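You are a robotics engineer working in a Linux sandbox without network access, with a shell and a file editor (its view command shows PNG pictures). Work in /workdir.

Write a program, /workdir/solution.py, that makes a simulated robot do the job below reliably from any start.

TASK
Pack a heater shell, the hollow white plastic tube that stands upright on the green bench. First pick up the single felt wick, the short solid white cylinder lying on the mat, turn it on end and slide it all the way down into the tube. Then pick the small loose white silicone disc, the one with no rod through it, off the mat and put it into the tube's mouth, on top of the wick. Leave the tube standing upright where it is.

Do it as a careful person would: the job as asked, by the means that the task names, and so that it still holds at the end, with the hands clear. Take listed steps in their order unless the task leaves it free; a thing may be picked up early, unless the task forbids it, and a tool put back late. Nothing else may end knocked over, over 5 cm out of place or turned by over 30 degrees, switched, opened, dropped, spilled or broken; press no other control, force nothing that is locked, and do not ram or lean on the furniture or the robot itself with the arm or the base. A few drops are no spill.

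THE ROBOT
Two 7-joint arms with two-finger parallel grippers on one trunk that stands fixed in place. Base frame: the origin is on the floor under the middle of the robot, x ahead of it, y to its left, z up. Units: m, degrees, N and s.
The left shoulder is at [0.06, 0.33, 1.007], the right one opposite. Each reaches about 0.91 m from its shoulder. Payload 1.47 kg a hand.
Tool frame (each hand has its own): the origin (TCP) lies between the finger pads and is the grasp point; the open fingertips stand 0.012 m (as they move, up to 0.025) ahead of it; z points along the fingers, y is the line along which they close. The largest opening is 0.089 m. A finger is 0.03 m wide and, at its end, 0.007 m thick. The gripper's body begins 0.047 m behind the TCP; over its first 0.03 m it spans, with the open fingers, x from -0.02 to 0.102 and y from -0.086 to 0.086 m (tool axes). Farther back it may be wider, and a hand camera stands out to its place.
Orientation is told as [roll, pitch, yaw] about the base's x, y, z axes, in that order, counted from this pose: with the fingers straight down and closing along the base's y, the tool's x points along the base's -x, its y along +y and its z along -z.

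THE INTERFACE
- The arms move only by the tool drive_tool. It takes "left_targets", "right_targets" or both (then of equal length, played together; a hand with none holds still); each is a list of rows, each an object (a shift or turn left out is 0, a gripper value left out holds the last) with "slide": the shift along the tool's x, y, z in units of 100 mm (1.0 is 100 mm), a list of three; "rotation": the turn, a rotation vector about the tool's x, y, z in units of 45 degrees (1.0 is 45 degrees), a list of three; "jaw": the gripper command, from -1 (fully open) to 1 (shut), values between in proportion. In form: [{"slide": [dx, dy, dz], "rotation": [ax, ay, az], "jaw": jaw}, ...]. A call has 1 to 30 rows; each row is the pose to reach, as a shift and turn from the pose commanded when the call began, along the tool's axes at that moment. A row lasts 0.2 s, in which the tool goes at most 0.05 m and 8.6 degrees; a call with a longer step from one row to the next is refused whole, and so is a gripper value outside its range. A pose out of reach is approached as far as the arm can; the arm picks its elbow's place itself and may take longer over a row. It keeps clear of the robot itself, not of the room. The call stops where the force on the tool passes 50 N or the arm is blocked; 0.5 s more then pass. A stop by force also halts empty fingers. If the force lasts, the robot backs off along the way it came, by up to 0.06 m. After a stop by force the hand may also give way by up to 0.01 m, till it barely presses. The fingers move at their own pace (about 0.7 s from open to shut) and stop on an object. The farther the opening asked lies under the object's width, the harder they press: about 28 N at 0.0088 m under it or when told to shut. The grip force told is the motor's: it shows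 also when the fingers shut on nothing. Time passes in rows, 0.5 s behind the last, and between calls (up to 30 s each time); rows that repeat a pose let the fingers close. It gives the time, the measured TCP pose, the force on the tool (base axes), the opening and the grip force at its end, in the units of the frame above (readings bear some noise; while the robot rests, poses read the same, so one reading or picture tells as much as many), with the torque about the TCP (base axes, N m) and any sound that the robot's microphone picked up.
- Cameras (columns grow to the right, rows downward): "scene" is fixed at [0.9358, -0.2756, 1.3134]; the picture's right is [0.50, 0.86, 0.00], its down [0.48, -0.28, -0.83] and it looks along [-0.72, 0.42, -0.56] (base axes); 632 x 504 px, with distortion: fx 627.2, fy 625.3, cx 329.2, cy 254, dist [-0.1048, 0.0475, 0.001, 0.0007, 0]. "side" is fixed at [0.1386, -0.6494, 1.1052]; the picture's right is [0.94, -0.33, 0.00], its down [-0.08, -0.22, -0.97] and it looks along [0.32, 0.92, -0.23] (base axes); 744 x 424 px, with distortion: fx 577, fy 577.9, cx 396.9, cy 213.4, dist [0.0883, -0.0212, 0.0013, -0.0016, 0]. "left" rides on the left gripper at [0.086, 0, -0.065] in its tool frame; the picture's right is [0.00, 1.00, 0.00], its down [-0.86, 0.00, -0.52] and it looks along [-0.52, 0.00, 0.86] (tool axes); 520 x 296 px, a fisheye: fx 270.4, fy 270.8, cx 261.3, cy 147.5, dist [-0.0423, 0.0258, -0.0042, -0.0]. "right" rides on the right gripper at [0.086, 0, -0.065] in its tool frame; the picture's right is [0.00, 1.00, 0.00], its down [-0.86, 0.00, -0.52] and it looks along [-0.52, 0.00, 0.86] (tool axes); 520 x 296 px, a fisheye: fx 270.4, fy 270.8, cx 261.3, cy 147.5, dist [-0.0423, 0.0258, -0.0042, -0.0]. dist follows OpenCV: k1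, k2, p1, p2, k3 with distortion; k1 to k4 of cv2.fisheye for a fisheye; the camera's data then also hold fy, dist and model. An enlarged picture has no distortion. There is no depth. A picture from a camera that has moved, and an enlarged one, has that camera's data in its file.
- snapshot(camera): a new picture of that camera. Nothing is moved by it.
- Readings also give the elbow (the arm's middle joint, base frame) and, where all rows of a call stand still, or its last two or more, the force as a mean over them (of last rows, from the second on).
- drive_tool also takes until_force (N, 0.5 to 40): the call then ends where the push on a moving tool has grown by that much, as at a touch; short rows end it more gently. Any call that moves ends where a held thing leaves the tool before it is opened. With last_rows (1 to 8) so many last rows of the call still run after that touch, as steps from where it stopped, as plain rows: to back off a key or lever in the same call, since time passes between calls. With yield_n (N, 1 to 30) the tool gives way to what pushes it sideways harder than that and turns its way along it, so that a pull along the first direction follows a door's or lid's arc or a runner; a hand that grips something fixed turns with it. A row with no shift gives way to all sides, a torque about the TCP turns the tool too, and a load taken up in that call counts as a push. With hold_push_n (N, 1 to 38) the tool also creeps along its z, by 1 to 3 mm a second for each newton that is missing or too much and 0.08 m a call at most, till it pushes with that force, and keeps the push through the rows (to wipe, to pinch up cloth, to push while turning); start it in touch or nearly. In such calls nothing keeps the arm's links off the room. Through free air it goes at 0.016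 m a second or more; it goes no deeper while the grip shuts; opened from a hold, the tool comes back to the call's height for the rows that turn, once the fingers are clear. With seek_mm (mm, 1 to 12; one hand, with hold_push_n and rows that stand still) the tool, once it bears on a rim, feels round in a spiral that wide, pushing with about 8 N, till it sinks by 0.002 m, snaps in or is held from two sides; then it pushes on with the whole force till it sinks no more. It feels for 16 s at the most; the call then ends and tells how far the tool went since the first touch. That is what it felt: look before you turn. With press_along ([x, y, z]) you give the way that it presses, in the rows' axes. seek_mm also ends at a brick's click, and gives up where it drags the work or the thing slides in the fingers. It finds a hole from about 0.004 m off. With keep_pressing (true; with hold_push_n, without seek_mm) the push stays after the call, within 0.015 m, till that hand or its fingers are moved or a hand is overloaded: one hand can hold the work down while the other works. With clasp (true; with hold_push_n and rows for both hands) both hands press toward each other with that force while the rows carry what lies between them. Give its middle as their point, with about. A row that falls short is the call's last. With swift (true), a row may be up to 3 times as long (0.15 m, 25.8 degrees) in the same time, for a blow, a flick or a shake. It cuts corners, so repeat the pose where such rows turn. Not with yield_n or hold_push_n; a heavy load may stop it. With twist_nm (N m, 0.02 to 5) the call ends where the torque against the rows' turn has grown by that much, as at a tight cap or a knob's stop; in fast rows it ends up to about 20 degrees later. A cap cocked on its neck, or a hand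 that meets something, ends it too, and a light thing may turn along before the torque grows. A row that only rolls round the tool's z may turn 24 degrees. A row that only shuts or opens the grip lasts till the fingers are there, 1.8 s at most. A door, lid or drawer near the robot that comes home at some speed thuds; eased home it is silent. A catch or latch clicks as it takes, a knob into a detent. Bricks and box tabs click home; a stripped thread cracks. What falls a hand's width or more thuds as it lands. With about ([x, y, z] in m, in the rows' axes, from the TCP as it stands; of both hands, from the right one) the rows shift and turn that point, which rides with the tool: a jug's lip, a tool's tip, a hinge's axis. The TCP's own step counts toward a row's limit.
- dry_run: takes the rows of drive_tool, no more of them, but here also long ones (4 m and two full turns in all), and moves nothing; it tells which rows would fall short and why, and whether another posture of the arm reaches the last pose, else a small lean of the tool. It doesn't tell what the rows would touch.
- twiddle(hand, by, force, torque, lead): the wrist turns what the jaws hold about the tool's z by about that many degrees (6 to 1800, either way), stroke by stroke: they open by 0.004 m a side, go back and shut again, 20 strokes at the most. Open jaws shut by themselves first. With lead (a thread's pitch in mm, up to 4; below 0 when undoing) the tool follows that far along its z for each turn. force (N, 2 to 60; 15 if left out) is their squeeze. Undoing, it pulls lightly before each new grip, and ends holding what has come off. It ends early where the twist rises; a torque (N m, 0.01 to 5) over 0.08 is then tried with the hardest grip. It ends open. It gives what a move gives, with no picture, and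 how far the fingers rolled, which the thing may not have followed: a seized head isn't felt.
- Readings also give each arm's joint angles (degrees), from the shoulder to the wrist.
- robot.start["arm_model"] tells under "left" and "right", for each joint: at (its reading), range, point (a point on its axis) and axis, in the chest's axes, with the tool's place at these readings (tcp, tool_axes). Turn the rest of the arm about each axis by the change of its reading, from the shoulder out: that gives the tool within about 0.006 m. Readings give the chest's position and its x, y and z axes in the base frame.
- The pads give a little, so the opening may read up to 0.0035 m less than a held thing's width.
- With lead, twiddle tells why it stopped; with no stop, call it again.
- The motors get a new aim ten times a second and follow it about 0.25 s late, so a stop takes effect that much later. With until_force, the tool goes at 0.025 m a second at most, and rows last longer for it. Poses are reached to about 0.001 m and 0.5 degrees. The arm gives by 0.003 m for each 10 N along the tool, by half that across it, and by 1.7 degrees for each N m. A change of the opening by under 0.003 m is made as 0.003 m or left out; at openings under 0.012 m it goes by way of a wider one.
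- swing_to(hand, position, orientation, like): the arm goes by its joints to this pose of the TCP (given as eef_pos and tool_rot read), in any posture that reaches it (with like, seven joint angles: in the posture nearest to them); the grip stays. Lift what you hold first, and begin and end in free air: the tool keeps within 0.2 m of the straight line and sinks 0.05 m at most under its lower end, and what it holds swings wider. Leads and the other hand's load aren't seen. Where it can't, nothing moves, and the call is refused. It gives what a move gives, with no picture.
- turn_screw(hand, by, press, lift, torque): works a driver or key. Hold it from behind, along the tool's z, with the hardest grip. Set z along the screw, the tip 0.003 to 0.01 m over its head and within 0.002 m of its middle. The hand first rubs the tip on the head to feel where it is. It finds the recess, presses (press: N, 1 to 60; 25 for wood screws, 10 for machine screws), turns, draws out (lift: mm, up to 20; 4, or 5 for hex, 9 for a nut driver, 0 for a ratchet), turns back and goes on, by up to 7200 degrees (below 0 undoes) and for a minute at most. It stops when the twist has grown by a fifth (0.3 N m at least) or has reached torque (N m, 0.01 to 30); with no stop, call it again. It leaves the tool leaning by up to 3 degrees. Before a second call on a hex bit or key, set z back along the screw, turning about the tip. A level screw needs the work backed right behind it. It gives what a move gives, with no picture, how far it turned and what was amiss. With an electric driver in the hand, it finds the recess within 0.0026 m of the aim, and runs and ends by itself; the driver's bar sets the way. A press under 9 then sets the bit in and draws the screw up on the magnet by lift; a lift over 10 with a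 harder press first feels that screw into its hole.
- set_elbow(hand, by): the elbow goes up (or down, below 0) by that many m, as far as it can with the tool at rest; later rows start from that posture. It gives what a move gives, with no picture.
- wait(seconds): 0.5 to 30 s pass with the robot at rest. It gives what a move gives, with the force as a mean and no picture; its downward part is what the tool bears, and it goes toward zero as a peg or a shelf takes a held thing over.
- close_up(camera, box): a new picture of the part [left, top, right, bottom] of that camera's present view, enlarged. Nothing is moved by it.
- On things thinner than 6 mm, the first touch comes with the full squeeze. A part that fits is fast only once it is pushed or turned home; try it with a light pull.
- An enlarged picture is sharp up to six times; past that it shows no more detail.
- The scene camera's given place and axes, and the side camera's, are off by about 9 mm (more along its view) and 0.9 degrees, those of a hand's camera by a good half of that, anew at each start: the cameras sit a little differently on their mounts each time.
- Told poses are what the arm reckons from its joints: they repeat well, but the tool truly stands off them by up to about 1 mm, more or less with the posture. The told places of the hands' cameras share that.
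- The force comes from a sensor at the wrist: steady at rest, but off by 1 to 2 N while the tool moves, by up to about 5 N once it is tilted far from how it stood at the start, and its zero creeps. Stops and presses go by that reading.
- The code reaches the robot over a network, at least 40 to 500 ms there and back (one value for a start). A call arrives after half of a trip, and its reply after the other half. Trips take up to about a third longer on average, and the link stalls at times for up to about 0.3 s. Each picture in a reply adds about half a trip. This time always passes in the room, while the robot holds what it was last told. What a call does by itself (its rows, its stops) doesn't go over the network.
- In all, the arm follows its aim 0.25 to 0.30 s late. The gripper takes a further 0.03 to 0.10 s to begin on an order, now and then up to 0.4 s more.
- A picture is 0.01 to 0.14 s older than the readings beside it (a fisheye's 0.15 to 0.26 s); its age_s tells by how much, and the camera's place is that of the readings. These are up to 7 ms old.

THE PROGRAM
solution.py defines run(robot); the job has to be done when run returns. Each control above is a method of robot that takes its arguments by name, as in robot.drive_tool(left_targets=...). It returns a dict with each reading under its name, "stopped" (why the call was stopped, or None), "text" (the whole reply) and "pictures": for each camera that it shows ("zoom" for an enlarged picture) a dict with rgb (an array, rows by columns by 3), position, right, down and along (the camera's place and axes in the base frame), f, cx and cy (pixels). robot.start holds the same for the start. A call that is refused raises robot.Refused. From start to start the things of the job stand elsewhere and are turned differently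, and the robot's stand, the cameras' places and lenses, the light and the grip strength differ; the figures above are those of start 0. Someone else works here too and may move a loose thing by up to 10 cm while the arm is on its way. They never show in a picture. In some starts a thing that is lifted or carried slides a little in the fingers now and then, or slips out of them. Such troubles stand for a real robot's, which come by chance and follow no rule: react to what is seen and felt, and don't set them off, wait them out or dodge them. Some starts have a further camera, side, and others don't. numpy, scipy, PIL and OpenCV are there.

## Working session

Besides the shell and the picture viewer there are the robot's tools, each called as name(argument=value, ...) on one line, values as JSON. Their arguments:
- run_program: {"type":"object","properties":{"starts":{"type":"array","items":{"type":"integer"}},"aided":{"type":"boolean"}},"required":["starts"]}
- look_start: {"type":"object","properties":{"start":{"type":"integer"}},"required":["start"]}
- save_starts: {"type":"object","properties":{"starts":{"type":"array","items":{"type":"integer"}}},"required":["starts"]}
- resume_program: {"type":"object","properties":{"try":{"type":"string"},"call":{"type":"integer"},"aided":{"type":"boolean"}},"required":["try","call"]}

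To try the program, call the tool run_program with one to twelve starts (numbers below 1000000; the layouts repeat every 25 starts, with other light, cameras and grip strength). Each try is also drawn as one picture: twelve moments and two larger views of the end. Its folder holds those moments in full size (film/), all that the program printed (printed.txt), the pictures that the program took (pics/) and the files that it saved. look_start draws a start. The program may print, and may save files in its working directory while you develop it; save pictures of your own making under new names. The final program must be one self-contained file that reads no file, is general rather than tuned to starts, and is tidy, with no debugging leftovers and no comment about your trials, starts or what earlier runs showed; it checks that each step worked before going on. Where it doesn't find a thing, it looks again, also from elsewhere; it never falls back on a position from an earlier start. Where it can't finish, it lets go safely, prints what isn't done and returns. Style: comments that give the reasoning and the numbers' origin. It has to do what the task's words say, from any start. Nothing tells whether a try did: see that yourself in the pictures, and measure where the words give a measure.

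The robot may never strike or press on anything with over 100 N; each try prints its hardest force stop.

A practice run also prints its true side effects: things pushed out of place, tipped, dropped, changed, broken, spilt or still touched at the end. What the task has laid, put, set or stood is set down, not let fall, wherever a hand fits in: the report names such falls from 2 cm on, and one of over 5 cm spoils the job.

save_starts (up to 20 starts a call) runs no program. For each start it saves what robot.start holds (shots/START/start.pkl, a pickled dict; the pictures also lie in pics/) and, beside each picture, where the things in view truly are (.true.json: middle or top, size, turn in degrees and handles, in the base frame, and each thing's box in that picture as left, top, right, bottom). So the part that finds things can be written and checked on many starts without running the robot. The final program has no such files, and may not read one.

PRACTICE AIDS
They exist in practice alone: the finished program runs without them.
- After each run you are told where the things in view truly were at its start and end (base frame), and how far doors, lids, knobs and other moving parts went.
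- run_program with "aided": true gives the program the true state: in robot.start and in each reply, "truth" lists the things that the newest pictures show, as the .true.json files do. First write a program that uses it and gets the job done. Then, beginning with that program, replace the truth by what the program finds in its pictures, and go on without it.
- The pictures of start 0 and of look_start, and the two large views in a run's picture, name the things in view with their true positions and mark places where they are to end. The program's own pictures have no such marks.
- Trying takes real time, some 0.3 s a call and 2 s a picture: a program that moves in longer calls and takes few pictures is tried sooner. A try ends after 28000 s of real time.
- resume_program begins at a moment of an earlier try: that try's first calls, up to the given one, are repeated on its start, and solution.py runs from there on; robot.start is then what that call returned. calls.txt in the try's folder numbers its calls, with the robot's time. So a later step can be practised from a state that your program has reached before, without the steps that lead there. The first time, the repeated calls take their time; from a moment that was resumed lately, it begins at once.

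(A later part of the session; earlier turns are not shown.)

run_program(starts=[100,101,113,118,119,120,122,123,124,136,142,163])

```text
start 100: the program ran to its end; ended at 170 s after 132 calls; force stops 0; side effects: none; picture: runs/026_start100/film.png
truly, at the start (base frame, m): fibre wick middle [0.474, 0.05, 0.758], turned 45.0 degrees; first shell bore top [0.58, 0.085, 0.752], turned -45.0 degrees; plastic shell middle [0.58, 0.085, 0.775], turned -45.0 degrees; sleeve tub lid middle [0.672, 0.247, 0.798], turned -44.0 degrees
truly, at the end (base frame, m): fibre wick middle [0.58, 0.085, 0.77], turned 173.0 degrees; first shell bore top [0.58, 0.085, 0.752], turned -45.0 degrees; silicone disc middle [0.58, 0.086, 0.791], turned -72.0 degrees; top left small parts cabinet drawer middle [0.735, 0.517, 0.984], slid to 0.0 (shut 0.0, open 0.125)
truly, parts that move: top left small parts cabinet drawer slides from 0 (shut) to 125 (open) mm: 0 at the start, 0 to 0 on the way, 0 at the end; middle third small parts cabinet drawer slides from 0 (shut) to 125 (open) mm: 0 at the start, 0 to 0 on the way, 0 at the end; bottom third small parts cabinet drawer slides from 0 (shut) to 125 (open) mm: 0 at the start, 0 to 0 on the way, 0 at the end; middle right small parts cabinet drawer slides from 0 (shut) to 125 (open) mm: 0 at the start, 0 to 0 on the way, 0 at the end; middle second small parts cabinet drawer slides from 0 (shut) to 125 (open) mm: 0 at the start, 0 to 0 on the way, 0 at the end; top third small parts cabinet drawer slides from 0 (shut) to 125 (open) mm: 0 at the start, 0 to 0 on the way, 0 at the end; bottom second small parts cabinet drawer slides from 0 (shut) to 125 (open) mm: 0 at the start, 0 to 0 on the way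, 0 at the end; bottom right small parts cabinet drawer slides from 0 (shut) to 125 (open) mm: 0 at the start, 0 to 0 on the way, 0 at the end
[131] Done: the wick is at the bottom of the tube and the disc lies on it.

start 101: the program ran to its end; ended at 177 s after 137 calls; force stops 0; side effects: none; picture: runs/026_start101/film.png
truly, at the start (base frame, m): fibre wick middle [0.509, 0.014, 0.758], turned 45.0 degrees; first shell bore top [0.615, 0.05, 0.752], turned -45.0 degrees; plastic shell middle [0.615, 0.05, 0.775], turned -45.0 degrees; sleeve tub lid middle [0.707, 0.212, 0.798], turned -44.0 degrees; sleeve tub middle [0.707, 0.212, 0.775], turned -44.0 degrees
truly, at the end (base frame, m): fibre wick middle [0.615, 0.05, 0.77], turned 173.0 degrees; first shell bore top [0.615, 0.05, 0.752], turned -45.0 degrees; silicone disc middle [0.615, 0.05, 0.791], turned -10.0 degrees; top left small parts cabinet drawer middle [0.77, 0.482, 0.984], slid to 0.0 (shut 0.0, open 0.125)
truly, parts that move: top left small parts cabinet drawer slides from 0 (shut) to 125 (open) mm: 0 at the start, 0 to 0 on the way, 0 at the end; middle third small parts cabinet drawer slides from 0 (shut) to 125 (open) mm: 0 at the start, 0 to 0 on the way, 0 at the end; middle right small parts cabinet drawer slides from 0 (shut) to 125 (open) mm: 0 at the start, 0 to 0 on the way, 0 at the end; bottom third small parts cabinet drawer slides from 0 (shut) to 125 (open) mm: 0 at the start, 0 to 0 on the way, 0 at the end; middle second small parts cabinet drawer slides from 0 (shut) to 125 (open) mm: 0 at the start, 0 to 0 on the way, 0 at the end; top third small parts cabinet drawer slides from 0 (shut) to 125 (open) mm: 0 at the start, 0 to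 0 on the way, 0 at the end; bottom second small parts cabinet drawer slides from 0 (shut) to 125 (open) mm: 0 at the start, 0 to 0 on the way, 0 at the end; bottom right small parts cabinet drawer slides from 0 (shut) to 125 (open) mm: 0 at the start, 0 to 0 on the way, 0 at the end
[136] Done: the wick is at the bottom of the tube and the disc lies on it.

start 113: the program ran to its end; ended at 207 s after 143 calls; force stops 0; side effects: none; picture: runs/026_start113/film.png
truly, at the start (base frame, m): fibre wick middle [0.438, 0.014, 0.758], turned 45.0 degrees; first shell bore top [0.544, 0.049, 0.752], turned -45.0 degrees; sleeve tub lid middle [0.637, 0.212, 0.798], turned -44.0 degrees; plastic shell middle [0.544, 0.049, 0.775], turned -45.0 degrees; sleeve tub middle [0.637, 0.212, 0.775], turned -44.0 degrees; plastic shell middle [0.669, 0.45, 0.869], turned 45.0 degrees; top left small parts cabinet drawer middle [0.7, 0.481, 0.984], slid to 0.0 (shut 0.0, open 0.125); top second small parts cabinet drawer middle [0.768, 0.413, 0.984], slid to 0.0 (shut 0.0, open 0.125); plastic shell middle [0.69, 0.472, 0.869], turned 49.0 degrees; middle left small parts cabinet drawer middle [0.7, 0.481, 0.887], slid to 0.0 (shut 0.0, open 0.125); middle second small parts cabinet drawer middle [0.768, 0.413, 0.887], slid to 0.0 (shut 0.0, open 0.125); plastic shell middle [0.711, 0.493, 0.869], turned 53.0 degrees; top third small parts cabinet drawer middle [0.837, 0.344, 0.984], slid to 0.0 (shut 0.0, open 0.125)
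truly, at the end (base frame, m): fibre wick middle [0.544, 0.05, 0.77], turned 175.0 degrees; first shell bore top [0.544, 0.05, 0.752], turned -45.0 degrees; silicone disc middle [0.545, 0.05, 0.791], turned 24.0 degrees; top left small parts cabinet drawer middle [0.7, 0.481, 0.984], slid to 0.0 (shut 0.0, open 0.125); plastic shell middle [0.669, 0.45, 0.869], turned 45.0 degrees; middle left small parts cabinet drawer middle [0.7, 0.481, 0.887], slid to 0.0 (shut 0.0, open 0.125); top second small parts cabinet drawer middle [0.768, 0.413, 0.984], slid to 0.0 (shut 0.0, open 0.125)
truly, parts that move: top left small parts cabinet drawer slides from 0 (shut) to 125 (open) mm: 0 at the start, 0 to 0 on the way, 0 at the end; top second small parts cabinet drawer slides from 0 (shut) to 125 (open) mm: 0 at the start, 0 to 0 on the way, 0 at the end; middle left small parts cabinet drawer slides from 0 (shut) to 125 (open) mm: 0 at the start, 0 to 0 on the way, 0 at the end; middle second small parts cabinet drawer slides from 0 (shut) to 125 (open) mm: 0 at the start, 0 to 0 on the way, 0 at the end; top third small parts cabinet drawer slides from 0 (shut) to 125 (open) mm: 0 at the start, 0 to 0 on the way, 0 at the end; middle third small parts cabinet drawer slides from 0 (shut) to 125 (open) mm: 0 at the start, 0 to 0 on the way, 0 at the end; middle right small parts cabinet drawer slides from 0 (shut) to 125 (open) mm: 0 at the start, 0 to 0 on the way, 0 at the end; bottom third small parts cabinet drawer slides from 0 (shut) to 125 (open) mm: 0 at the start, 0 to 0 on the way, 0 at the end
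[39] While packing the wick: the wick has been moved
[142] Done: the wick is at the bottom of the tube and the disc lies on it.

start 118: the program ran to its end; ended at 161 s after 131 calls; force stops 0; side effects: none; picture: runs/026_start118/film.png
truly, at the start (base frame, m): fibre wick middle [0.509, -0.056, 0.758], turned 45.0 degrees; first shell bore top [0.615, -0.021, 0.752], turned -45.0 degrees; sleeve tub lid middle [0.707, 0.141, 0.798], turned -44.0 degrees; plastic shell middle [0.615, -0.021, 0.775], turned -45.0 degrees; sleeve tub middle [0.707, 0.141, 0.775], turned -44.0 degrees; plastic shell middle [0.739, 0.38, 0.869], turned 45.0 degrees; top left small parts cabinet drawer middle [0.77, 0.411, 0.984], slid to 0.0 (shut 0.0, open 0.125); plastic shell middle [0.761, 0.401, 0.869], turned 49.0 degrees; middle left small parts cabinet drawer middle [0.77, 0.411, 0.887], slid to 0.0 (shut 0.0, open 0.125); top second small parts cabinet drawer middle [0.839, 0.342, 0.984], slid to 0.0 (shut 0.0, open 0.125)
truly, at the end (base frame, m): fibre wick middle [0.615, -0.02, 0.77], turned 165.0 degrees; first shell bore top [0.615, -0.021, 0.752], turned -45.0 degrees; silicone disc middle [0.615, -0.021, 0.791], turned -58.0 degrees; top left small parts cabinet drawer middle [0.77, 0.411, 0.984], slid to 0.0 (shut 0.0, open 0.125)
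truly, parts that move: top left small parts cabinet drawer slides from 0 (shut) to 125 (open) mm: 0 at the start, 0 to 0 on the way, 0 at the end; middle left small parts cabinet drawer slides from 0 (shut) to 125 (open) mm: 0 at the start, 0 to 0 on the way, 0 at the end; top second small parts cabinet drawer slides from 0 (shut) to 125 (open) mm: 0 at the start, 0 to 0 on the way, 0 at the end; middle third small parts cabinet drawer slides from 0 (shut) to 125 (open) mm: 0 at the start, 0 to 0 on the way, 0 at the end; bottom third small parts cabinet drawer slides from 0 (shut) to 125 (open) mm: 0 at the start, 0 to 0 on the way, 0 at the end; middle second small parts cabinet drawer slides from 0 (shut) to 125 (open) mm: 0 at the start, 0 to 0 on the way, 0 at the end; middle right small parts cabinet drawer slides from 0 (shut) to 125 (open) mm: 0 at the start, 0 to 0 on the way, 0 at the end; bottom second small parts cabinet drawer slides from 0 (shut) to 125 (open) mm: 0 at the start, 0 to 0 on the way, 0 at the end
[130] Done: the wick is at the bottom of the tube and the disc lies on it.

start 119: the program ran to its end; ended at 187 s after 137 calls; force stops 0; side effects: none; picture: runs/026_start119/film.png
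truly, at the start (base frame, m): fibre wick middle [0.509, 0.014, 0.758], turned 45.0 degrees; first shell bore top [0.615, 0.049, 0.752], turned -45.0 degrees; sleeve tub lid middle [0.707, 0.212, 0.798], turned -44.0 degrees; sleeve tub middle [0.707, 0.212, 0.775], turned -44.0 degrees; plastic shell middle [0.615, 0.049, 0.775], turned -45.0 degrees; plastic shell middle [0.74, 0.45, 0.869], turned 45.0 degrees; top left small parts cabinet drawer middle [0.771, 0.481, 0.984], slid to 0.0 (shut 0.0, open 0.125); plastic shell middle [0.761, 0.472, 0.869], turned 49.0 degrees; middle left small parts cabinet drawer middle [0.771, 0.481, 0.887], slid to 0.0 (shut 0.0, open 0.125); top second small parts cabinet drawer middle [0.839, 0.413, 0.984], slid to 0.0 (shut 0.0, open 0.125); plastic shell middle [0.782, 0.493, 0.869], turned 53.0 degrees; middle second small parts cabinet drawer middle [0.839, 0.413, 0.887], slid to 0.0 (shut 0.0, open 0.125); bottom left small parts cabinet drawer middle [0.771, 0.481, 0.79], slid to 0.0 (shut 0.0, open 0.125); top third small parts cabinet drawer middle [0.908, 0.344, 0.984], slid to 0.0 (shut 0.0, open 0.125)
truly, at the end (base frame, m): fibre wick middle [0.616, 0.049, 0.77], turned 7.0 degrees; first shell bore top [0.615, 0.049, 0.752], turned -45.0 degrees; silicone disc middle [0.615, 0.05, 0.791], turned 107.0 degrees; top left small parts cabinet drawer middle [0.771, 0.481, 0.984], slid to 0.0 (shut 0.0, open 0.125)
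truly, parts that move: top left small parts cabinet drawer slides from 0 (shut) to 125 (open) mm: 0 at the start, 0 to 0 on the way, 0 at the end; middle left small parts cabinet drawer slides from 0 (shut) to 125 (open) mm: 0 at the start, 0 to 0 on the way, 0 at the end; top second small parts cabinet drawer slides from 0 (shut) to 125 (open) mm: 0 at the start, 0 to 0 on the way, 0 at the end; middle second small parts cabinet drawer slides from 0 (shut) to 125 (open) mm: 0 at the start, 0 to 0 on the way, 0 at the end; bottom left small parts cabinet drawer slides from 0 (shut) to 125 (open) mm: 0 at the start, 0 to 0 on the way, 0 at the end; top third small parts cabinet drawer slides from 0 (shut) to 125 (open) mm: 0 at the start, 0 to 0 on the way, 0 at the end; middle third small parts cabinet drawer slides from 0 (shut) to 125 (open) mm: 0 at the start, 0 to 0 on the way, 0 at the end; bottom third small parts cabinet drawer slides from 0 (shut) to 125 (open) mm: 0 at the start, 0 to 0 on the way, 0 at the end
[136] Done: the wick is at the bottom of the tube and the disc lies on it.

start 120: the program ran to its end; ended at 259 s after 169 calls; force stops 0; side effects: none; picture: runs/026_start120/film.png
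truly, at the start (base frame, m): fibre wick middle [0.474, 0.049, 0.758], turned 45.0 degrees; first shell bore top [0.58, 0.085, 0.752], turned -45.0 degrees; silicone disc middle [0.67, -0.24, 0.753], turned 16.0 degrees; plastic shell middle [0.58, 0.085, 0.775], turned -45.0 degrees; sleeve tub lid middle [0.672, 0.247, 0.798], turned -44.0 degrees; sleeve tub middle [0.672, 0.247, 0.775], turned -44.0 degrees; plastic shell middle [0.704, 0.486, 0.869], turned 45.0 degrees; top left small parts cabinet drawer middle [0.735, 0.517, 0.984], slid to 0.0 (shut 0.0, open 0.125)
truly, at the end (base frame, m): fibre wick middle [0.58, 0.085, 0.77], turned 174.0 degrees; first shell bore top [0.58, 0.085, 0.752], turned -45.0 degrees; silicone disc middle [0.58, 0.085, 0.791], turned 20.0 degrees; top left small parts cabinet drawer middle [0.735, 0.517, 0.984], slid to 0.0 (shut 0.0, open 0.125); plastic shell middle [0.704, 0.486, 0.869], turned 45.0 degrees
truly, parts that move: top left small parts cabinet drawer slides from 0 (shut) to 125 (open) mm: 0 at the start, 0 to 0 on the way, 0 at the end; top right small parts cabinet drawer slides from 0 (shut) to 125 (open) mm: 0 at the start, 0 to 0 on the way, 0 at the end; middle right small parts cabinet drawer slides from 0 (shut) to 125 (open) mm: 0 at the start, 0 to 0 on the way, 0 at the end; top third small parts cabinet drawer slides from 0 (shut) to 125 (open) mm: 0 at the start, 0 to 0 on the way, 0 at the end; top second small parts cabinet drawer slides from 0 (shut) to 125 (open) mm: 0 at the start, 0 to 0 on the way, 0 at the end; middle third small parts cabinet drawer slides from 0 (shut) to 125 (open) mm: 0 at the start, 0 to 0 on the way, 0 at the end; middle second small parts cabinet drawer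 slides from 0 (shut) to 125 (open) mm: 0 at the start, 0 to 0 on the way, 0 at the end; bottom third small parts cabinet drawer slides from 0 (shut) to 125 (open) mm: 0 at the start, 0 to 0 on the way, 0 at the end
[168] Done: the wick is at the bottom of the tube and the disc lies on it.

start 122: the program ran to its end; ended at 195 s after 133 calls; force stops 0; side effects: none; picture: runs/026_start122/film.png
truly, at the start (base frame, m): fibre wick middle [0.474, -0.021, 0.758], turned 45.0 degrees; first shell bore top [0.58, 0.014, 0.752], turned -45.0 degrees; plastic shell middle [0.58, 0.014, 0.775], turned -45.0 degrees; sleeve tub lid middle [0.672, 0.176, 0.798], turned -44.0 degrees
truly, at the end (base frame, m): fibre wick middle [0.58, 0.014, 0.77], turned 169.0 degrees; first shell bore top [0.58, 0.014, 0.752], turned -45.0 degrees; silicone disc middle [0.58, 0.014, 0.791], turned 17.0 degrees; top left small parts cabinet drawer middle [0.735, 0.446, 0.984], slid to 0.0 (shut 0.0, open 0.125); plastic shell middle [0.704, 0.415, 0.869], turned 45.0 degrees; plastic shell middle [0.725, 0.437, 0.869], turned 49.0 degrees; middle left small parts cabinet drawer middle [0.735, 0.446, 0.887], slid to 0.0 (shut 0.0, open 0.125)
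truly, parts that move: top left small parts cabinet drawer slides from 0 (shut) to 125 (open) mm: 0 at the start, 0 to 0 on the way, 0 at the end; middle left small parts cabinet drawer slides from 0 (shut) to 125 (open) mm: 0 at the start, 0 to 0 on the way, 0 at the end; middle third small parts cabinet drawer slides from 0 (shut) to 125 (open) mm: 0 at the start, 0 to 0 on the way, 0 at the end; middle right small parts cabinet drawer slides from 0 (shut) to 125 (open) mm: 0 at the start, 0 to 0 on the way, 0 at the end; bottom third small parts cabinet drawer slides from 0 (shut) to 125 (open) mm: 0 at the start, 0 to 0 on the way, 0 at the end; top third small parts cabinet drawer slides from 0 (shut) to 125 (open) mm: 0 at the start, 0 to 0 on the way, 0 at the end; middle second small parts cabinet drawer slides from 0 (shut) to 125 (open) mm: 0 at the start, 0 to 0 on the way, 0 at the end; bottom right small parts cabinet drawer slides from 0 (shut) to 125 (open) mm: 0 at the start, 0 to 0 on the way, 0 at the end
[132] Done: the wick is at the bottom of the tube and the disc lies on it.

start 123: the program ran to its end; ended at 171 s after 130 calls; force stops 0; side effects: none; picture: runs/026_start123/film.png
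truly, at the start (base frame, m): fibre wick middle [0.474, -0.021, 0.758], turned 45.0 degrees; first shell bore top [0.58, 0.014, 0.752], turned -45.0 degrees; plastic shell middle [0.58, 0.014, 0.775], turned -45.0 degrees; sleeve tub lid middle [0.672, 0.176, 0.798], turned -44.0 degrees; sleeve tub middle [0.672, 0.176, 0.775], turned -44.0 degrees
truly, at the end (base frame, m): fibre wick middle [0.58, 0.014, 0.77], turned 167.0 degrees; first shell bore top [0.58, 0.014, 0.752], turned -45.0 degrees; silicone disc middle [0.58, 0.014, 0.791], turned 21.0 degrees; top left small parts cabinet drawer middle [0.735, 0.446, 0.984], slid to 0.0 (shut 0.0, open 0.125); plastic shell middle [0.704, 0.415, 0.869], turned 45.0 degrees; plastic shell middle [0.725, 0.437, 0.869], turned 49.0 degrees; middle left small parts cabinet drawer middle [0.735, 0.446, 0.887], slid to 0.0 (shut 0.0, open 0.125)
truly, parts that move: top left small parts cabinet drawer slides from 0 (shut) to 125 (open) mm: 0 at the start, 0 to 0 on the way, 0 at the end; middle left small parts cabinet drawer slides from 0 (shut) to 125 (open) mm: 0 at the start, 0 to 0 on the way, 0 at the end; middle third small parts cabinet drawer slides from 0 (shut) to 125 (open) mm: 0 at the start, 0 to 0 on the way, 0 at the end; bottom third small parts cabinet drawer slides from 0 (shut) to 125 (open) mm: 0 at the start, 0 to 0 on the way, 0 at the end; middle right small parts cabinet drawer slides from 0 (shut) to 125 (open) mm: 0 at the start, 0 to 0 on the way, 0 at the end; middle second small parts cabinet drawer slides from 0 (shut) to 125 (open) mm: 0 at the start, 0 to 0 on the way, 0 at the end; bottom right small parts cabinet drawer slides from 0 (shut) to 125 (open) mm: 0 at the start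, 0 to 0 on the way, 0 at the end
[129] Done: the wick is at the bottom of the tube and the disc lies on it.

start 124: the program ran to its end; ended at 167 s after 122 calls; force stops 0; side effects: none; picture: runs/026_start124/film.png
truly, at the start (base frame, m): fibre wick middle [0.544, 0.049, 0.758], turned 45.0 degrees; first shell bore top [0.651, 0.085, 0.752], turned -45.0 degrees; plastic shell middle [0.651, 0.085, 0.775], turned -45.0 degrees; sleeve tub lid middle [0.743, 0.247, 0.798], turned -44.0 degrees; sleeve tub middle [0.743, 0.247, 0.775], turned -44.0 degrees
truly, at the end (base frame, m): fibre wick middle [0.651, 0.085, 0.77], turned 173.0 degrees; first shell bore top [0.651, 0.085, 0.752], turned -45.0 degrees; silicone disc middle [0.651, 0.085, 0.791], turned 132.0 degrees
truly, parts that move: middle third small parts cabinet drawer slides from 0 (shut) to 125 (open) mm: 0 at the start, 0 to 0 on the way, 0 at the end; middle second small parts cabinet drawer slides from 0 (shut) to 125 (open) mm: 0 at the start, 0 to 0 on the way, 0 at the end; bottom third small parts cabinet drawer slides from 0 (shut) to 125 (open) mm: 0 at the start, 0 to 0 on the way, 0 at the end; top third small parts cabinet drawer slides from 0 (shut) to 125 (open) mm: 0 at the start, 0 to 0 on the way, 0 at the end; middle right small parts cabinet drawer slides from 0 (shut) to 125 (open) mm: 0 at the start, 0 to 0 on the way, 0 at the end; bottom second small parts cabinet drawer slides from 0 (shut) to 125 (open) mm: 0 at the start, 0 to 0 on the way, 0 at the end; bottom right small parts cabinet drawer slides from 0 (shut) to 125 (open) mm: 0 at the start, 0 to 0 on the way, 0 at the end
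[121] Done: the wick is at the bottom of the tube and the disc lies on it.

start 136: the program ran to its end; ended at 183 s after 130 calls; force stops 0; side effects: none; picture: runs/026_start136/film.png
truly, at the start (base frame, m): fibre wick middle [0.509, 0.014, 0.758], turned 45.0 degrees; first shell bore top [0.615, 0.05, 0.752], turned -45.0 degrees; plastic shell middle [0.615, 0.05, 0.775], turned -45.0 degrees
truly, at the end (base frame, m): fibre wick middle [0.616, 0.05, 0.77], turned 171.0 degrees; first shell bore top [0.615, 0.05, 0.752], turned -45.0 degrees; silicone disc middle [0.615, 0.05, 0.791], turned 109.0 degrees; top left small parts cabinet drawer middle [0.77, 0.482, 0.984], slid to 0.0 (shut 0.0, open 0.125)
truly, parts that move: top left small parts cabinet drawer slides from 0 (shut) to 125 (open) mm: 0 at the start, 0 to 0 on the way, 0 at the end; middle third small parts cabinet drawer slides from 0 (shut) to 125 (open) mm: 0 at the start, 0 to 0 on the way, 0 at the end; middle second small parts cabinet drawer slides from 0 (shut) to 125 (open) mm: 0 at the start, 0 to 0 on the way, 0 at the end; bottom third small parts cabinet drawer slides from 0 (shut) to 125 (open) mm: 0 at the start, 0 to 0 on the way, 0 at the end; top third small parts cabinet drawer slides from 0 (shut) to 125 (open) mm: 0 at the start, 0 to 0 on the way, 0 at the end; middle right small parts cabinet drawer slides from 0 (shut) to 125 (open) mm: 0 at the start, 0 to 0 on the way, 0 at the end; bottom second small parts cabinet drawer slides from 0 (shut) to 125 (open) mm: 0 at the start, 0 to 0 on the way, 0 at the end; bottom right small parts cabinet drawer slides from 0 (shut) to 125 (open) mm: 0 at the start, 0 to 0 on the way,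 0 at the end
[129] Done: the wick is at the bottom of the tube and the disc lies on it.

start 142: the program ran to its end; ended at 203 s after 166 calls; force stops 0; side effects: none; picture: runs/026_start142/film.png
truly, at the start (base frame, m): fibre wick middle [0.509, 0.085, 0.758], turned 45.0 degrees; first shell bore top [0.615, 0.12, 0.752], turned -45.0 degrees; top left small parts cabinet drawer middle [0.771, 0.552, 0.984], slid to 0.0 (shut 0.0, open 0.125); plastic shell middle [0.74, 0.521, 0.869], turned 45.0 degrees; sleeve tub lid middle [0.707, 0.282, 0.798], turned -44.0 degrees; plastic shell middle [0.761, 0.542, 0.869], turned 49.0 degrees; top second small parts cabinet drawer middle [0.839, 0.483, 0.984], slid to 0.0 (shut 0.0, open 0.125); middle left small parts cabinet drawer middle [0.771, 0.552, 0.887], slid to 0.0 (shut 0.0, open 0.125); plastic shell middle [0.615, 0.12, 0.775], turned -45.0 degrees; sleeve tub middle [0.707, 0.282, 0.775], turned -44.0 degrees; plastic shell middle [0.782, 0.564, 0.869], turned 53.0 degrees; middle second small parts cabinet drawer middle [0.839, 0.483, 0.887], slid to 0.0 (shut 0.0, open 0.125); top third small parts cabinet drawer middle [0.908, 0.415, 0.984], slid to 0.0 (shut 0.0, open 0.125); bottom left small parts cabinet drawer middle [0.771, 0.552, 0.79], slid to 0.0 (shut 0.0, open 0.125); insulating sleeve middle [0.877, 0.384, 0.861], turned 45.0 degrees
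truly, at the end (base frame, m): fibre wick middle [0.614, 0.12, 0.77], turned -179.0 degrees; first shell bore top [0.615, 0.12, 0.752], turned -45.0 degrees; silicone disc middle [0.616, 0.12, 0.791], turned -87.0 degrees
truly, parts that move: top left small parts cabinet drawer slides from 0 (shut) to 125 (open) mm: 0 at the start, 0 to 0 on the way, 0 at the end; top second small parts cabinet drawer slides from 0 (shut) to 125 (open) mm: 0 at the start, 0 to 0 on the way, 0 at the end; middle left small parts cabinet drawer slides from 0 (shut) to 125 (open) mm: 0 at the start, 0 to 0 on the way, 0 at the end; middle second small parts cabinet drawer slides from 0 (shut) to 125 (open) mm: 0 at the start, 0 to 0 on the way, 0 at the end; top third small parts cabinet drawer slides from 0 (shut) to 125 (open) mm: 0 at the start, 0 to 0 on the way, 0 at the end; bottom left small parts cabinet drawer slides from 0 (shut) to 125 (open) mm: 0 at the start, 0 to 0 on the way, 0 at the end; middle third small parts cabinet drawer slides from 0 (shut) to 125 (open) mm: 0 at the start, 0 to 0 on the way, 0 at the end; middle right small parts cabinet drawer slides from 0 (shut) to 125 (open) mm: 0 at the start, 0 to 0 on the way, 0 at the end
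[165] Done: the wick is at the bottom of the tube and the disc lies on it.

start 163: the program ran to its end; ended at 203 s after 153 calls; force stops 0; side effects: none; picture: runs/026_start163/film.png
truly, at the start (base frame, m): fibre wick middle [0.438, 0.014, 0.758], turned 45.0 degrees; first shell bore top [0.544, 0.049, 0.752], turned -45.0 degrees; plastic shell middle [0.544, 0.049, 0.775], turned -45.0 degrees; sleeve tub lid middle [0.637, 0.212, 0.798], turned -44.0 degrees; sleeve tub middle [0.637, 0.212, 0.775], turned -44.0 degrees
truly, at the end (base frame, m): fibre wick middle [0.545, 0.049, 0.77], turned 19.0 degrees; first shell bore top [0.544, 0.05, 0.752], turned -45.0 degrees; silicone disc middle [0.544, 0.05, 0.791], turned 24.0 degrees; top left small parts cabinet drawer middle [0.7, 0.481, 0.984], slid to 0.0 (shut 0.0, open 0.125); plastic shell middle [0.669, 0.45, 0.869], turned 45.0 degrees; plastic shell middle [0.69, 0.472, 0.869], turned 49.0 degrees; middle left small parts cabinet drawer middle [0.7, 0.481, 0.887], slid to 0.0 (shut 0.0, open 0.125); top second small parts cabinet drawer middle [0.768, 0.413, 0.984], slid to 0.0 (shut 0.0, open 0.125); plastic shell middle [0.711, 0.493, 0.869], turned 53.0 degrees
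truly, parts that move: top left small parts cabinet drawer slides from 0 (shut) to 125 (open) mm: 0 at the start, 0 to 0 on the way, 0 at the end; middle left small parts cabinet drawer slides from 0 (shut) to 125 (open) mm: 0 at the start, 0 to 0 on the way, 0 at the end; top second small parts cabinet drawer slides from 0 (shut) to 125 (open) mm: 0 at the start, 0 to 0 on the way, 0 at the end; middle third small parts cabinet drawer slides from 0 (shut) to 125 (open) mm: 0 at the start, 0 to 0 on the way, 0 at the end; bottom third small parts cabinet drawer slides from 0 (shut) to 125 (open) mm: 0 at the start, 0 to 0 on the way, 0 at the end
[152] Done: the wick is at the bottom of the tube and the disc lies on it.
```

```bash
cd /workdir; ls; ls dev runs | head -150; wc -l dev/p*.py
```

```text
dev
pics
runs
shots
solution.py
start0
dev:
ba.py
ba2.py
base.py
build.py
collect_seated.py
e1.py
e2.py
e3.py
e4.py
fit0.py
joints.py
old
old3
old5
p1_vision.py
p2_hand.py
p3_job.py
p9_tape.py
pics.py
regress.py
replay.py
seated
show.py
stats.py
topview.py
viz.py
x1.py
x2.py
x3.py
x4.py

runs:
003_start0
004_start0
005_start0
006_start0
007_start0
008_start0
008_start1
009_start0
009_start3
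010_start0
010_start19
011_start0
011_start1
012_start42
012_start55
012_start57
012_start60
013_start58
013_start64
013_start65
013_start66
013_start67
013_start71
014_start52
014_start53
014_start54
014_start56
014_start59
014_start61
014_start62
014_start67
015_start61
016_start61
017_start61
018_start61
019_start61
020_start61
021_start61
022_start61
023_start61
024_start61
025_start61
026_start100
026_start101
026_start113
026_start118
026_start119
026_start120
026_start122
026_start123
026_start124
026_start136
026_start142
026_start163
  355 dev/p1_vision.py
  202 dev/p2_hand.py
  506 dev/p3_job.py
   84 dev/p9_tape.py
   10 dev/pics.py
 1157 total
```

```bash
cd /workdir; cat dev/p1_vision.py
```

```text
import cv2
import numpy as np
from scipy.ndimage import map_coordinates
from scipy.optimize import least_squares
from scipy.spatial.transform import Rotation

MM = 0.001
UP = np.array([0.0, 0.0, 1.0])
# The height of the bench, good enough for searching; before each grip the fingers feel for it.
BENCH = 0.75
# Blur and glare make a pale part look about this many pixels fatter on each side.
SWELL = 0.9


# ---------------------------------------------------------------- geometry

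def unit(v):
    return v / np.linalg.norm(v, axis=-1, keepdims=True)


def turn(vector):
    return Rotation.from_rotvec(vector).as_matrix()


def turn_of(matrix):
    return Rotation.from_matrix(matrix).as_rotvec()


def heading(degrees):
    return np.array([np.cos(np.radians(degrees)), np.sin(np.radians(degrees)), 0.0])


def bearing(v):
    return np.degrees(np.arctan2(v[1], v[0]))


def wrap(degrees):
    return (degrees + 180.0) % 360.0 - 180.0


def angle_between(a, b):
    return np.degrees(np.arccos(np.clip(unit(a) @ unit(b), -1.0, 1.0)))


def sides(polygon):
    return zip(polygon, np.roll(polygon, -1, 0))


class Pose:
    """A place p and axes R (as columns). a * b is b, given in a's frame, seen from outside."""

    def __init__(self, p, R=np.eye(3)):
        self.p, self.R = np.array(p, float), np.array(R, float)

    def __mul__(self, other):
        return Pose(self.at(other.p), self.R @ other.R)

    def at(self, local):
        return np.asarray(local) @ self.R.T + self.p

    def inverse(self):
        return Pose(-self.R.T @ self.p, self.R.T)

    def moved(self, shift=(0, 0, 0), rotation=(0, 0, 0)):
        return Pose(self.p + shift, turn(rotation) @ self.R)

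    @property
    def axis(self):
        return self.R[:, 2]


def lying(place, degrees):
    """The pose of a cylinder on its side, its axis along that heading."""
    axis = heading(degrees)
    return Pose(place, np.c_[UP, np.cross(axis, UP), axis])


# ---------------------------------------------------------------- the parts

class Part:
    """A faceted round part about its z axis; rings are (radius, height) in mm."""

    def __init__(self, name, facets, rings, hole=0.0):
        self.name, self.facets, self.hole = name, facets, hole * MM
        a = np.arange(facets) * 2 * np.pi / facets
        self.rings = np.array([np.c_[r * np.cos(a), r * np.sin(a), z + 0 * a] for r, z in rings]) * MM
        self.radius = max(r for r, _ in rings) * MM
        self.length = np.ptp([z for _, z in rings]) * MM
        self.corners = self.rings.reshape(-1, 3)

    def edges(self, view, pose):
        """The edges that show from this view, as rows of (start, end, sense, is_outline).

        Sense is +1 where the part's surface lies inside the edge and -1 round a hole."""
        hull = cv2.convexHull(view.project(pose.at(self.corners)).astype(np.float32), returnPoints=False)[:, 0]
        found = [(a, b, 1, True) for a, b in sides(self.corners[hull])]
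        sight = unit(view.pose.p - pose.p) @ pose.R
        if self.hole and abs(sight[2]) > 0.35:
            # An end faces the camera: its pinhole shows, and its near edge against the part's side.
            pinhole = unit(self.rings[0][::2] * [1, 1, 0]) * self.hole + [0, 0, np.sign(sight[2]) * self.length / 2]
            found += [(a, b, -1, False) for a, b in sides(pinhole)]
            found += [(a, b, 1, False) for a, b in sides(self.rings[2 if sight[2] > 0 else 1]) if unit((a + b)[:2]) @ sight[:2] > 0.3]
        return found


class Tube(Part):
    """Its origin is the middle of the mouth; both edges of the rim show from above."""

    def edges(self, view, pose):
        foot, outer, inner = self.rings
        found = [(a, b, 1, True) for a, b in sides(outer)] + [(a, b, -1, True) for a, b in sides(inner)]
        return found + [(a, b, 1, False) for a, b, _, _ in super().edges(view, pose) if min(a[2], b[2]) < 0]


# Sizes of the parts, measured in calibrated close-ups. Wick and disc have a 0.6 mm chamfer at both ends.
TUBE = Tube("tube", 18, [(10.24, -49.06), (10.41, 0.0), (9.54, 0.0)])
WICK = Part("wick", 20, [(7.96, -17.9), (8.51, -17.35), (8.51, 17.35), (7.96, 17.9)], hole=1.13)
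DISC = Part("disc", 20, [(8.11, -2.68), (8.71, -2.03), (8.71, 2.03), (8.11, 2.68)], hole=1.05)
# Down in the tube the wick's chamfer lies in shadow, and only its flat end shows.
SUNK_WICK = Part("wick", 20, [(7.96, z) for z in (-17.9, -17.35, 17.35, 17.9)], hole=1.13)
# The tube's outline ends at its rounded foot, 0.9 mm over the bench.
TUBE.length = 50 * MM


# ---------------------------------------------------------------- seeing

class View:
    """A picture with the pose of its camera (axes: right, down, along)."""

    def __init__(self, picture, pose):
        self.picture, self.pose = picture, pose
        self.rgb = np.asarray(picture["rgb"], np.float32)
        self.size = np.array(self.rgb.shape[1::-1])
        self.focal = np.array([picture["f"], picture.get("fy", picture["f"])])
        self.middle = np.array([picture["cx"], picture["cy"]])
        # What cannot show: these pixels, and all under this height.
        self.hidden, self.lowest = np.zeros(self.rgb.shape[:2], bool), -np.inf

    def project(self, points):
        q = (np.asarray(points) - self.pose.p) @ self.pose.R
        flat, depth, k = q[..., :2], q[..., 2:], self.picture.get("dist")
        if k is None:
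            return flat / depth * self.focal + self.middle
        radius = np.linalg.norm(flat, axis=-1, keepdims=True) + 1e-12
        t = np.minimum(np.arctan2(radius, depth), 1.5)
        bent = t * (1 + k[0] * t ** 2 + k[1] * t ** 4 + k[2] * t ** 6 + k[3] * t ** 8)
        return flat / radius * bent * self.focal + self.middle

    def ray(self, pixel):
        """The line of sight through a pixel of an enlarged (undistorted) picture."""
        return unit(self.pose.R @ np.r_[(pixel - self.middle) / self.focal, 1.0])

    def inside(self, pixels, margin=0):
        return np.all((pixels >= margin) & (pixels < self.size - 1 - margin), axis=-1)

    def shows(self, pixels):
        return ~self.hidden[tuple(np.clip(np.round(pixels).astype(int), 0, self.size - 1).T[::-1])]

    def hide(self, *bodies, outside=False):
        """Rules out what lies behind convex bodies, given by their corners; or all but what lies within them."""
        mask = np.zeros(self.hidden.shape, np.uint8)
        for corners in bodies:
            cv2.fillConvexPoly(mask, cv2.convexHull(np.round(self.project(corners)).astype(np.int32)), 1)
        self.hidden |= cv2.dilate(mask ^ outside, np.ones((9, 9), np.uint8)) > 0
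        return self


class Marks:
    """Points along a part's edges, about every millimetre, with the edge's normal in the picture."""

    def __init__(self, view, part, pose):
        start, end, sense, main = (np.array(column) for column in zip(*part.edges(view, pose)))
        count = np.clip(np.round(np.linalg.norm(end - start, axis=1) / MM), 1, 16).astype(int)
        edge = np.repeat(np.arange(len(count)), count)
        share = np.concatenate([(np.arange(n) + 0.5) / n for n in count])
        local = start[edge] + (end - start)[edge] * share[:, None]
        above = pose.at(local)[:, 2] > min(view.lowest, pose.p[2])
        self.local, edge = local[above], edge[above]
        self.main = main[edge]
        # The parts are mostly paler than what lies behind them, so an edge of the other sense counts less.
        # The tube's rim faces the light and is always paler; its two edges could else be taken for each other.
        self.contrary = np.where(self.main & (part is TUBE), 0.0, 0.4)
        self.pixels = view.project(pose.at(self.local))
        self.along = unit(view.project(pose.at(end)) - view.project(pose.at(start)))[edge]
        normal = self.along @ [[0, -1], [1, 0]]
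        # Normals point away from the part's surface: judged against a point on the axis just behind the edge.
        hub = self.local * [0, 0, 1]
        away = self.pixels - view.project(pose.at(hub))
        self.normal = normal * (np.sign(np.sum(normal * away, axis=1)) * sense[edge])[:, None]


def search(view, part, guesses, reach, level=True):
    """Slides the edges of each guessed pose over the picture by up to reach (m); returns the best pose.

    With level, the part keeps its height, else its distance from the camera."""
    small = cv2.GaussianBlur(cv2.resize(view.rgb, None, fx=0.5, fy=0.5, interpolation=cv2.INTER_AREA), (0, 0), 0.9)
    gy, gx = np.gradient(small, axis=(0, 1))
    across = [np.linalg.norm(gx * np.cos(a) + gy * np.sin(a), axis=2) for a in np.arange(12) * np.pi / 12]
    # An edge counts by how far it runs the right way; it is capped, so that faint edges count nearly like strong ones.
    rating = [(across[b] - 0.5 * across[b - 6]) / (across[b] + 0.5 * across[b - 6] + 8.0) for b in range(12)]
    distance = np.linalg.norm(guesses[0].p - view.pose.p)
    span = int(reach / distance * view.focal[0] / 2) + 1
    shown = ~view.hidden[::2, ::2][:small.shape[0], :small.shape[1]]
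    rating = [np.pad(r * shown, 2 * span) for r in rating]
    best = (-np.inf,)
    for pose in guesses:
        marks = Marks(view, part, pose)
        bins = np.round(np.arctan2(marks.normal[:, 1], marks.normal[:, 0]) * 12 / np.pi).astype(int) % 12
        corners = np.round((marks.pixels - 0.5) / 2).astype(int) + span
        total = np.zeros((2 * span + 1, 2 * span + 1), np.float32)
        for (u, v), b in zip(corners, bins):
            patch = rating[b][max(v, 0):v + 2 * span + 1, max(u, 0):u + 2 * span + 1]
            if patch.shape == total.shape:
                total += patch
        v, u = np.unravel_index(total.argmax(), total.shape)
        best = max(best, (total[v, u] / len(bins), pose, 2.0 * (np.array([u, v]) - span)), key=lambda b: b[0])
    _, pose, shift = best
    ray, offset = view.ray(view.project(pose.p) + shift), pose.p - view.pose.p
    return Pose(view.pose.p + ray * (offset[2] / ray[2] if level else np.linalg.norm(offset)), pose.R)


def nearest_edges(view, smooth, marks, reach):
    """For each mark: how far along its normal the picture's edge lies (px), that edge's contrast,
    and whether the picture is burnt out there, so that white on white cannot show."""
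    steps = np.arange(-reach - 1.5, reach + 1.51, 0.5)
    spots = (marks.pixels[:, None, None] + marks.normal[:, None, None] * steps[:, None, None]
             + marks.along[:, None, None] * np.array([-2.0, 0.0, 2.0])[:, None])
    profile = np.stack([map_coordinates(smooth[..., c], [spots[..., 1], spots[..., 0]], order=1, mode="nearest").mean(2)
                        for c in range(3)], -1)
    burnt = profile[:, abs(steps) < 3.1].max(axis=2).min(axis=1) > 230
    drop = profile[:, :-4] - profile[:, 4:]
    # White differs from the green mat most in red, so red tells an edge's sense.
    contrast = np.linalg.norm(drop, axis=2) / np.sqrt(3) * np.where(drop[..., 0] > 0, 1.0, marks.contrary[:, None])
    steps, left, mid, right = steps[3:-3], contrast[:, :-2], contrast[:, 1:-1], contrast[:, 2:]
    peaks = np.where((mid >= left) & (mid > right), mid, 0.0)
    k = np.argmax(np.sqrt(peaks) * np.exp(-0.5 * (steps / reach) ** 2), axis=1)
    left, mid, right, peak = (a[np.arange(len(k)), k] for a in (left, mid, right, peaks))
    offset = steps[k] + 0.25 * np.clip((left - right) / np.minimum(left - 2 * mid + right, -1e-6), -1, 1)
    return offset, peak * view.inside(marks.pixels, 3), burnt


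def squashed(pose, way, share):
    """The pose with its part pressed to this share of its width along way."""
    return Pose(pose.p, (np.eye(3) + (share - 1) * np.outer(way, way)) @ pose.R)


class Fit:
    """A part's pose, fitted to the edges in an enlarged picture.

    What is known beforehand: the expected pose, the spread (m) of its place along the columns of frame,
    and that of its axis (degrees). pinch is (way, share) for a soft part that the jaws press flatter.
    support is the share of the main edges, hidden ones aside, that the picture bears out."""

    def __init__(self, view, part, start, expected=None, doubt=(5 * MM,) * 3, lean_doubt=5.0,
                 frame=np.eye(3), pinch=None):
        self.view, self.part = view, part
        self.expected = expected or start
        self.way, self.share = pinch or (UP, 1.0)
        # Weights of what is known: place, axis, squash and swell.
        self.weights = 1 / np.r_[doubt, [np.radians(lean_doubt)] * 3, 0.05 if pinch else 1e-5, 0.2]
        self.frame = frame
        self.smooth = cv2.GaussianBlur(view.rgb, (0, 0), 0.7)
        rough = self.settle(start, self.share, (6, 4))
        # How the facets stand is unknown, so three turns within one facet are tried.
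        tries = [self.settle(rough[1].moved(rotation=rough[1].axis * 2 * np.pi / part.facets * k / 3), rough[2], (3, 2.5, 2, 2))
                 for k in range(3)]
        _, self.pose, self.share, self.support, self.swell = max(tries, key=lambda t: t[0])

    def settle(self, pose, share, reaches):
        """Gauss-Newton with outliers played down, looking for edges ever nearer to the model's."""
        swell = SWELL
        for reach in reaches:
            marks = Marks(self.view, self.part, squashed(pose, self.way, share))
            offset, contrast, burnt = nearest_edges(self.view, self.smooth, marks, reach)
            seen = self.view.shows(marks.pixels)
            weight = np.clip((contrast - 2.5) / 10, 0, 1) * seen * ~burnt
            target = marks.pixels + marks.normal * offset[:, None]

            def misfit(step):
                trial = pose.moved(step[:3], step[3:6])
                pixels = self.view.project(squashed(trial, self.way, share + step[6]).at(marks.local))
                known = np.r_[(trial.p - self.expected.p) @ self.frame, np.cross(self.expected.axis, trial.axis),
                              share + step[6] - self.share, swell + step[7] - SWELL]
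                return np.r_[np.sum((pixels - target) * marks.normal, axis=1) + swell + step[7], known * self.weights]

            for _ in range(3):
                error = misfit(np.zeros(8))
                slope = np.array([misfit(step) - error for step in np.eye(8) * 1e-6]).T / 1e-6
                trust = np.r_[weight / 0.5 ** 2 / (1 + (error[:-8] / (0.25 * reach)) ** 2), np.ones(8)]
                damping = np.diag([0, 0, 0, 100, 100, 100, 0, 0])
                step = -np.linalg.solve(slope.T @ (slope * trust[:, None]) + damping, slope.T @ (trust * error))
                pose, share, swell = pose.moved(step[:3], step[3:6]), share + step[6], swell + step[7]
        error, counted = misfit(np.zeros(8))[:-8], marks.main & seen
        support = np.sum((abs(error) < 0.9) & (contrast > 4) & counted & ~burnt) / max(np.sum(counted & ~burnt), 0.5 * counted.sum(), 1)
        return np.mean(weight * np.exp(-(error / 0.5) ** 2)), pose, share, support, swell


class Plan:
    """A wide picture laid flat on the bench, over all that the arms can reach."""

    CELL = 1.5 * MM
    CORNER = np.array([0.22, -0.5])
    SHAPE = (480, 668)

    def __init__(self, view):
        self.view = view
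        pixels = view.project(self.place(np.stack(np.indices(self.SHAPE), -1))).astype(np.float32)
        rgb = cv2.GaussianBlur(cv2.remap(view.rgb, pixels[..., 0], pixels[..., 1], cv2.INTER_LINEAR), (0, 0), 1.0)
        red, green, blue = np.moveaxis(rgb, -1, 0)
        # Pale things stand out most in red; an opening wider than any of the parts gives their background.
        ground = cv2.morphologyEx(red, cv2.MORPH_OPEN, cv2.getStructuringElement(cv2.MORPH_ELLIPSE, (23, 23)))
        self.pale = (red - ground) * view.inside(pixels, 2)
        # The mat is green, but grey where it mirrors a lamp: so all counts that joins the green without an edge.
        steep = np.linalg.norm(np.gradient(rgb, axis=(0, 1)), axis=0).max(axis=2)
        calm = (cv2.blur(steep, (3, 3)) < 2.0 + 0.02 * green) & (blue < 1.4 * green) & (red < 1.2 * green) & (green > 25)
        _, regions = cv2.connectedComponents(calm.astype(np.uint8), connectivity=4)
        greens = np.bincount(regions.ravel(), (green > 1.15 * red).ravel()) / np.bincount(regions.ravel())
        self.mat = calm & (greens[regions] > 0.4)

    @classmethod
    def cell(cls, points):
        cells = np.round((np.asarray(points)[..., :2] - cls.CORNER) / cls.CELL).astype(int)
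        return tuple(np.moveaxis(np.clip(cells, 0, np.array(cls.SHAPE) - 1), -1, 0))

    @classmethod
    def place(cls, cells):
        xy = cells * cls.CELL + cls.CORNER
        return np.concatenate([xy, np.full(xy.shape[:-1] + (1,), BENCH)], -1)

    def blobs(self):
        """Pale patches on the mat: (place, width, length, contrast, how much of the surround is mat)."""
        peak = cv2.dilate(self.pale, np.ones((13, 13)))
        count, labels, stats, middles = cv2.connectedComponentsWithStats(((self.pale > 0.42 * peak) & (peak > 16)).astype(np.uint8))
        for k in range(1, count):
            left, top, width, height, area = stats[k]
            if not 30 <= area <= 1300:
                continue
            window = np.s_[max(top - 14, 0):top + height + 14, max(left - 14, 0):left + width + 14]
            patch = labels[window] == k
            gap = cv2.distanceTransform((~patch).astype(np.uint8), cv2.DIST_L2, 3)
            surround = self.mat[window][(gap > 6) & (gap < 13)].mean()
            sides = np.sort(cv2.minAreaRect(np.argwhere(patch).astype(np.float32))[1]) + 1
            if surround > 0.3 and area > 0.45 * sides.prod():
                yield self.place(middles[k][::-1]), *(sides * self.CELL), self.pale[window][patch].max(), surround

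    def candidates(self, height, length):
        """Where a pale thing of this height and length, about 19 mm wide, may be: (misfit, middle), the best first."""
        ranked = []
        for place, width, seen_length, contrast, surround in self.blobs():
            sight = place - self.view.pose.p
            # Seen at a slant, a thing's height is drawn out along the line of sight.
            wanted = length + height * np.linalg.norm(sight[:2]) / -sight[2] * (0.3 if length > height else 1.0)
            misfit = abs(np.log(width / (19 * MM))) + abs(np.log(seen_length / wanted)) + 0.5 * (1 - surround) + 30 / contrast
            ranked.append((misfit, place + sight * (height / 2) / sight[2]))
        return sorted(ranked, key=lambda r: r[0])
```

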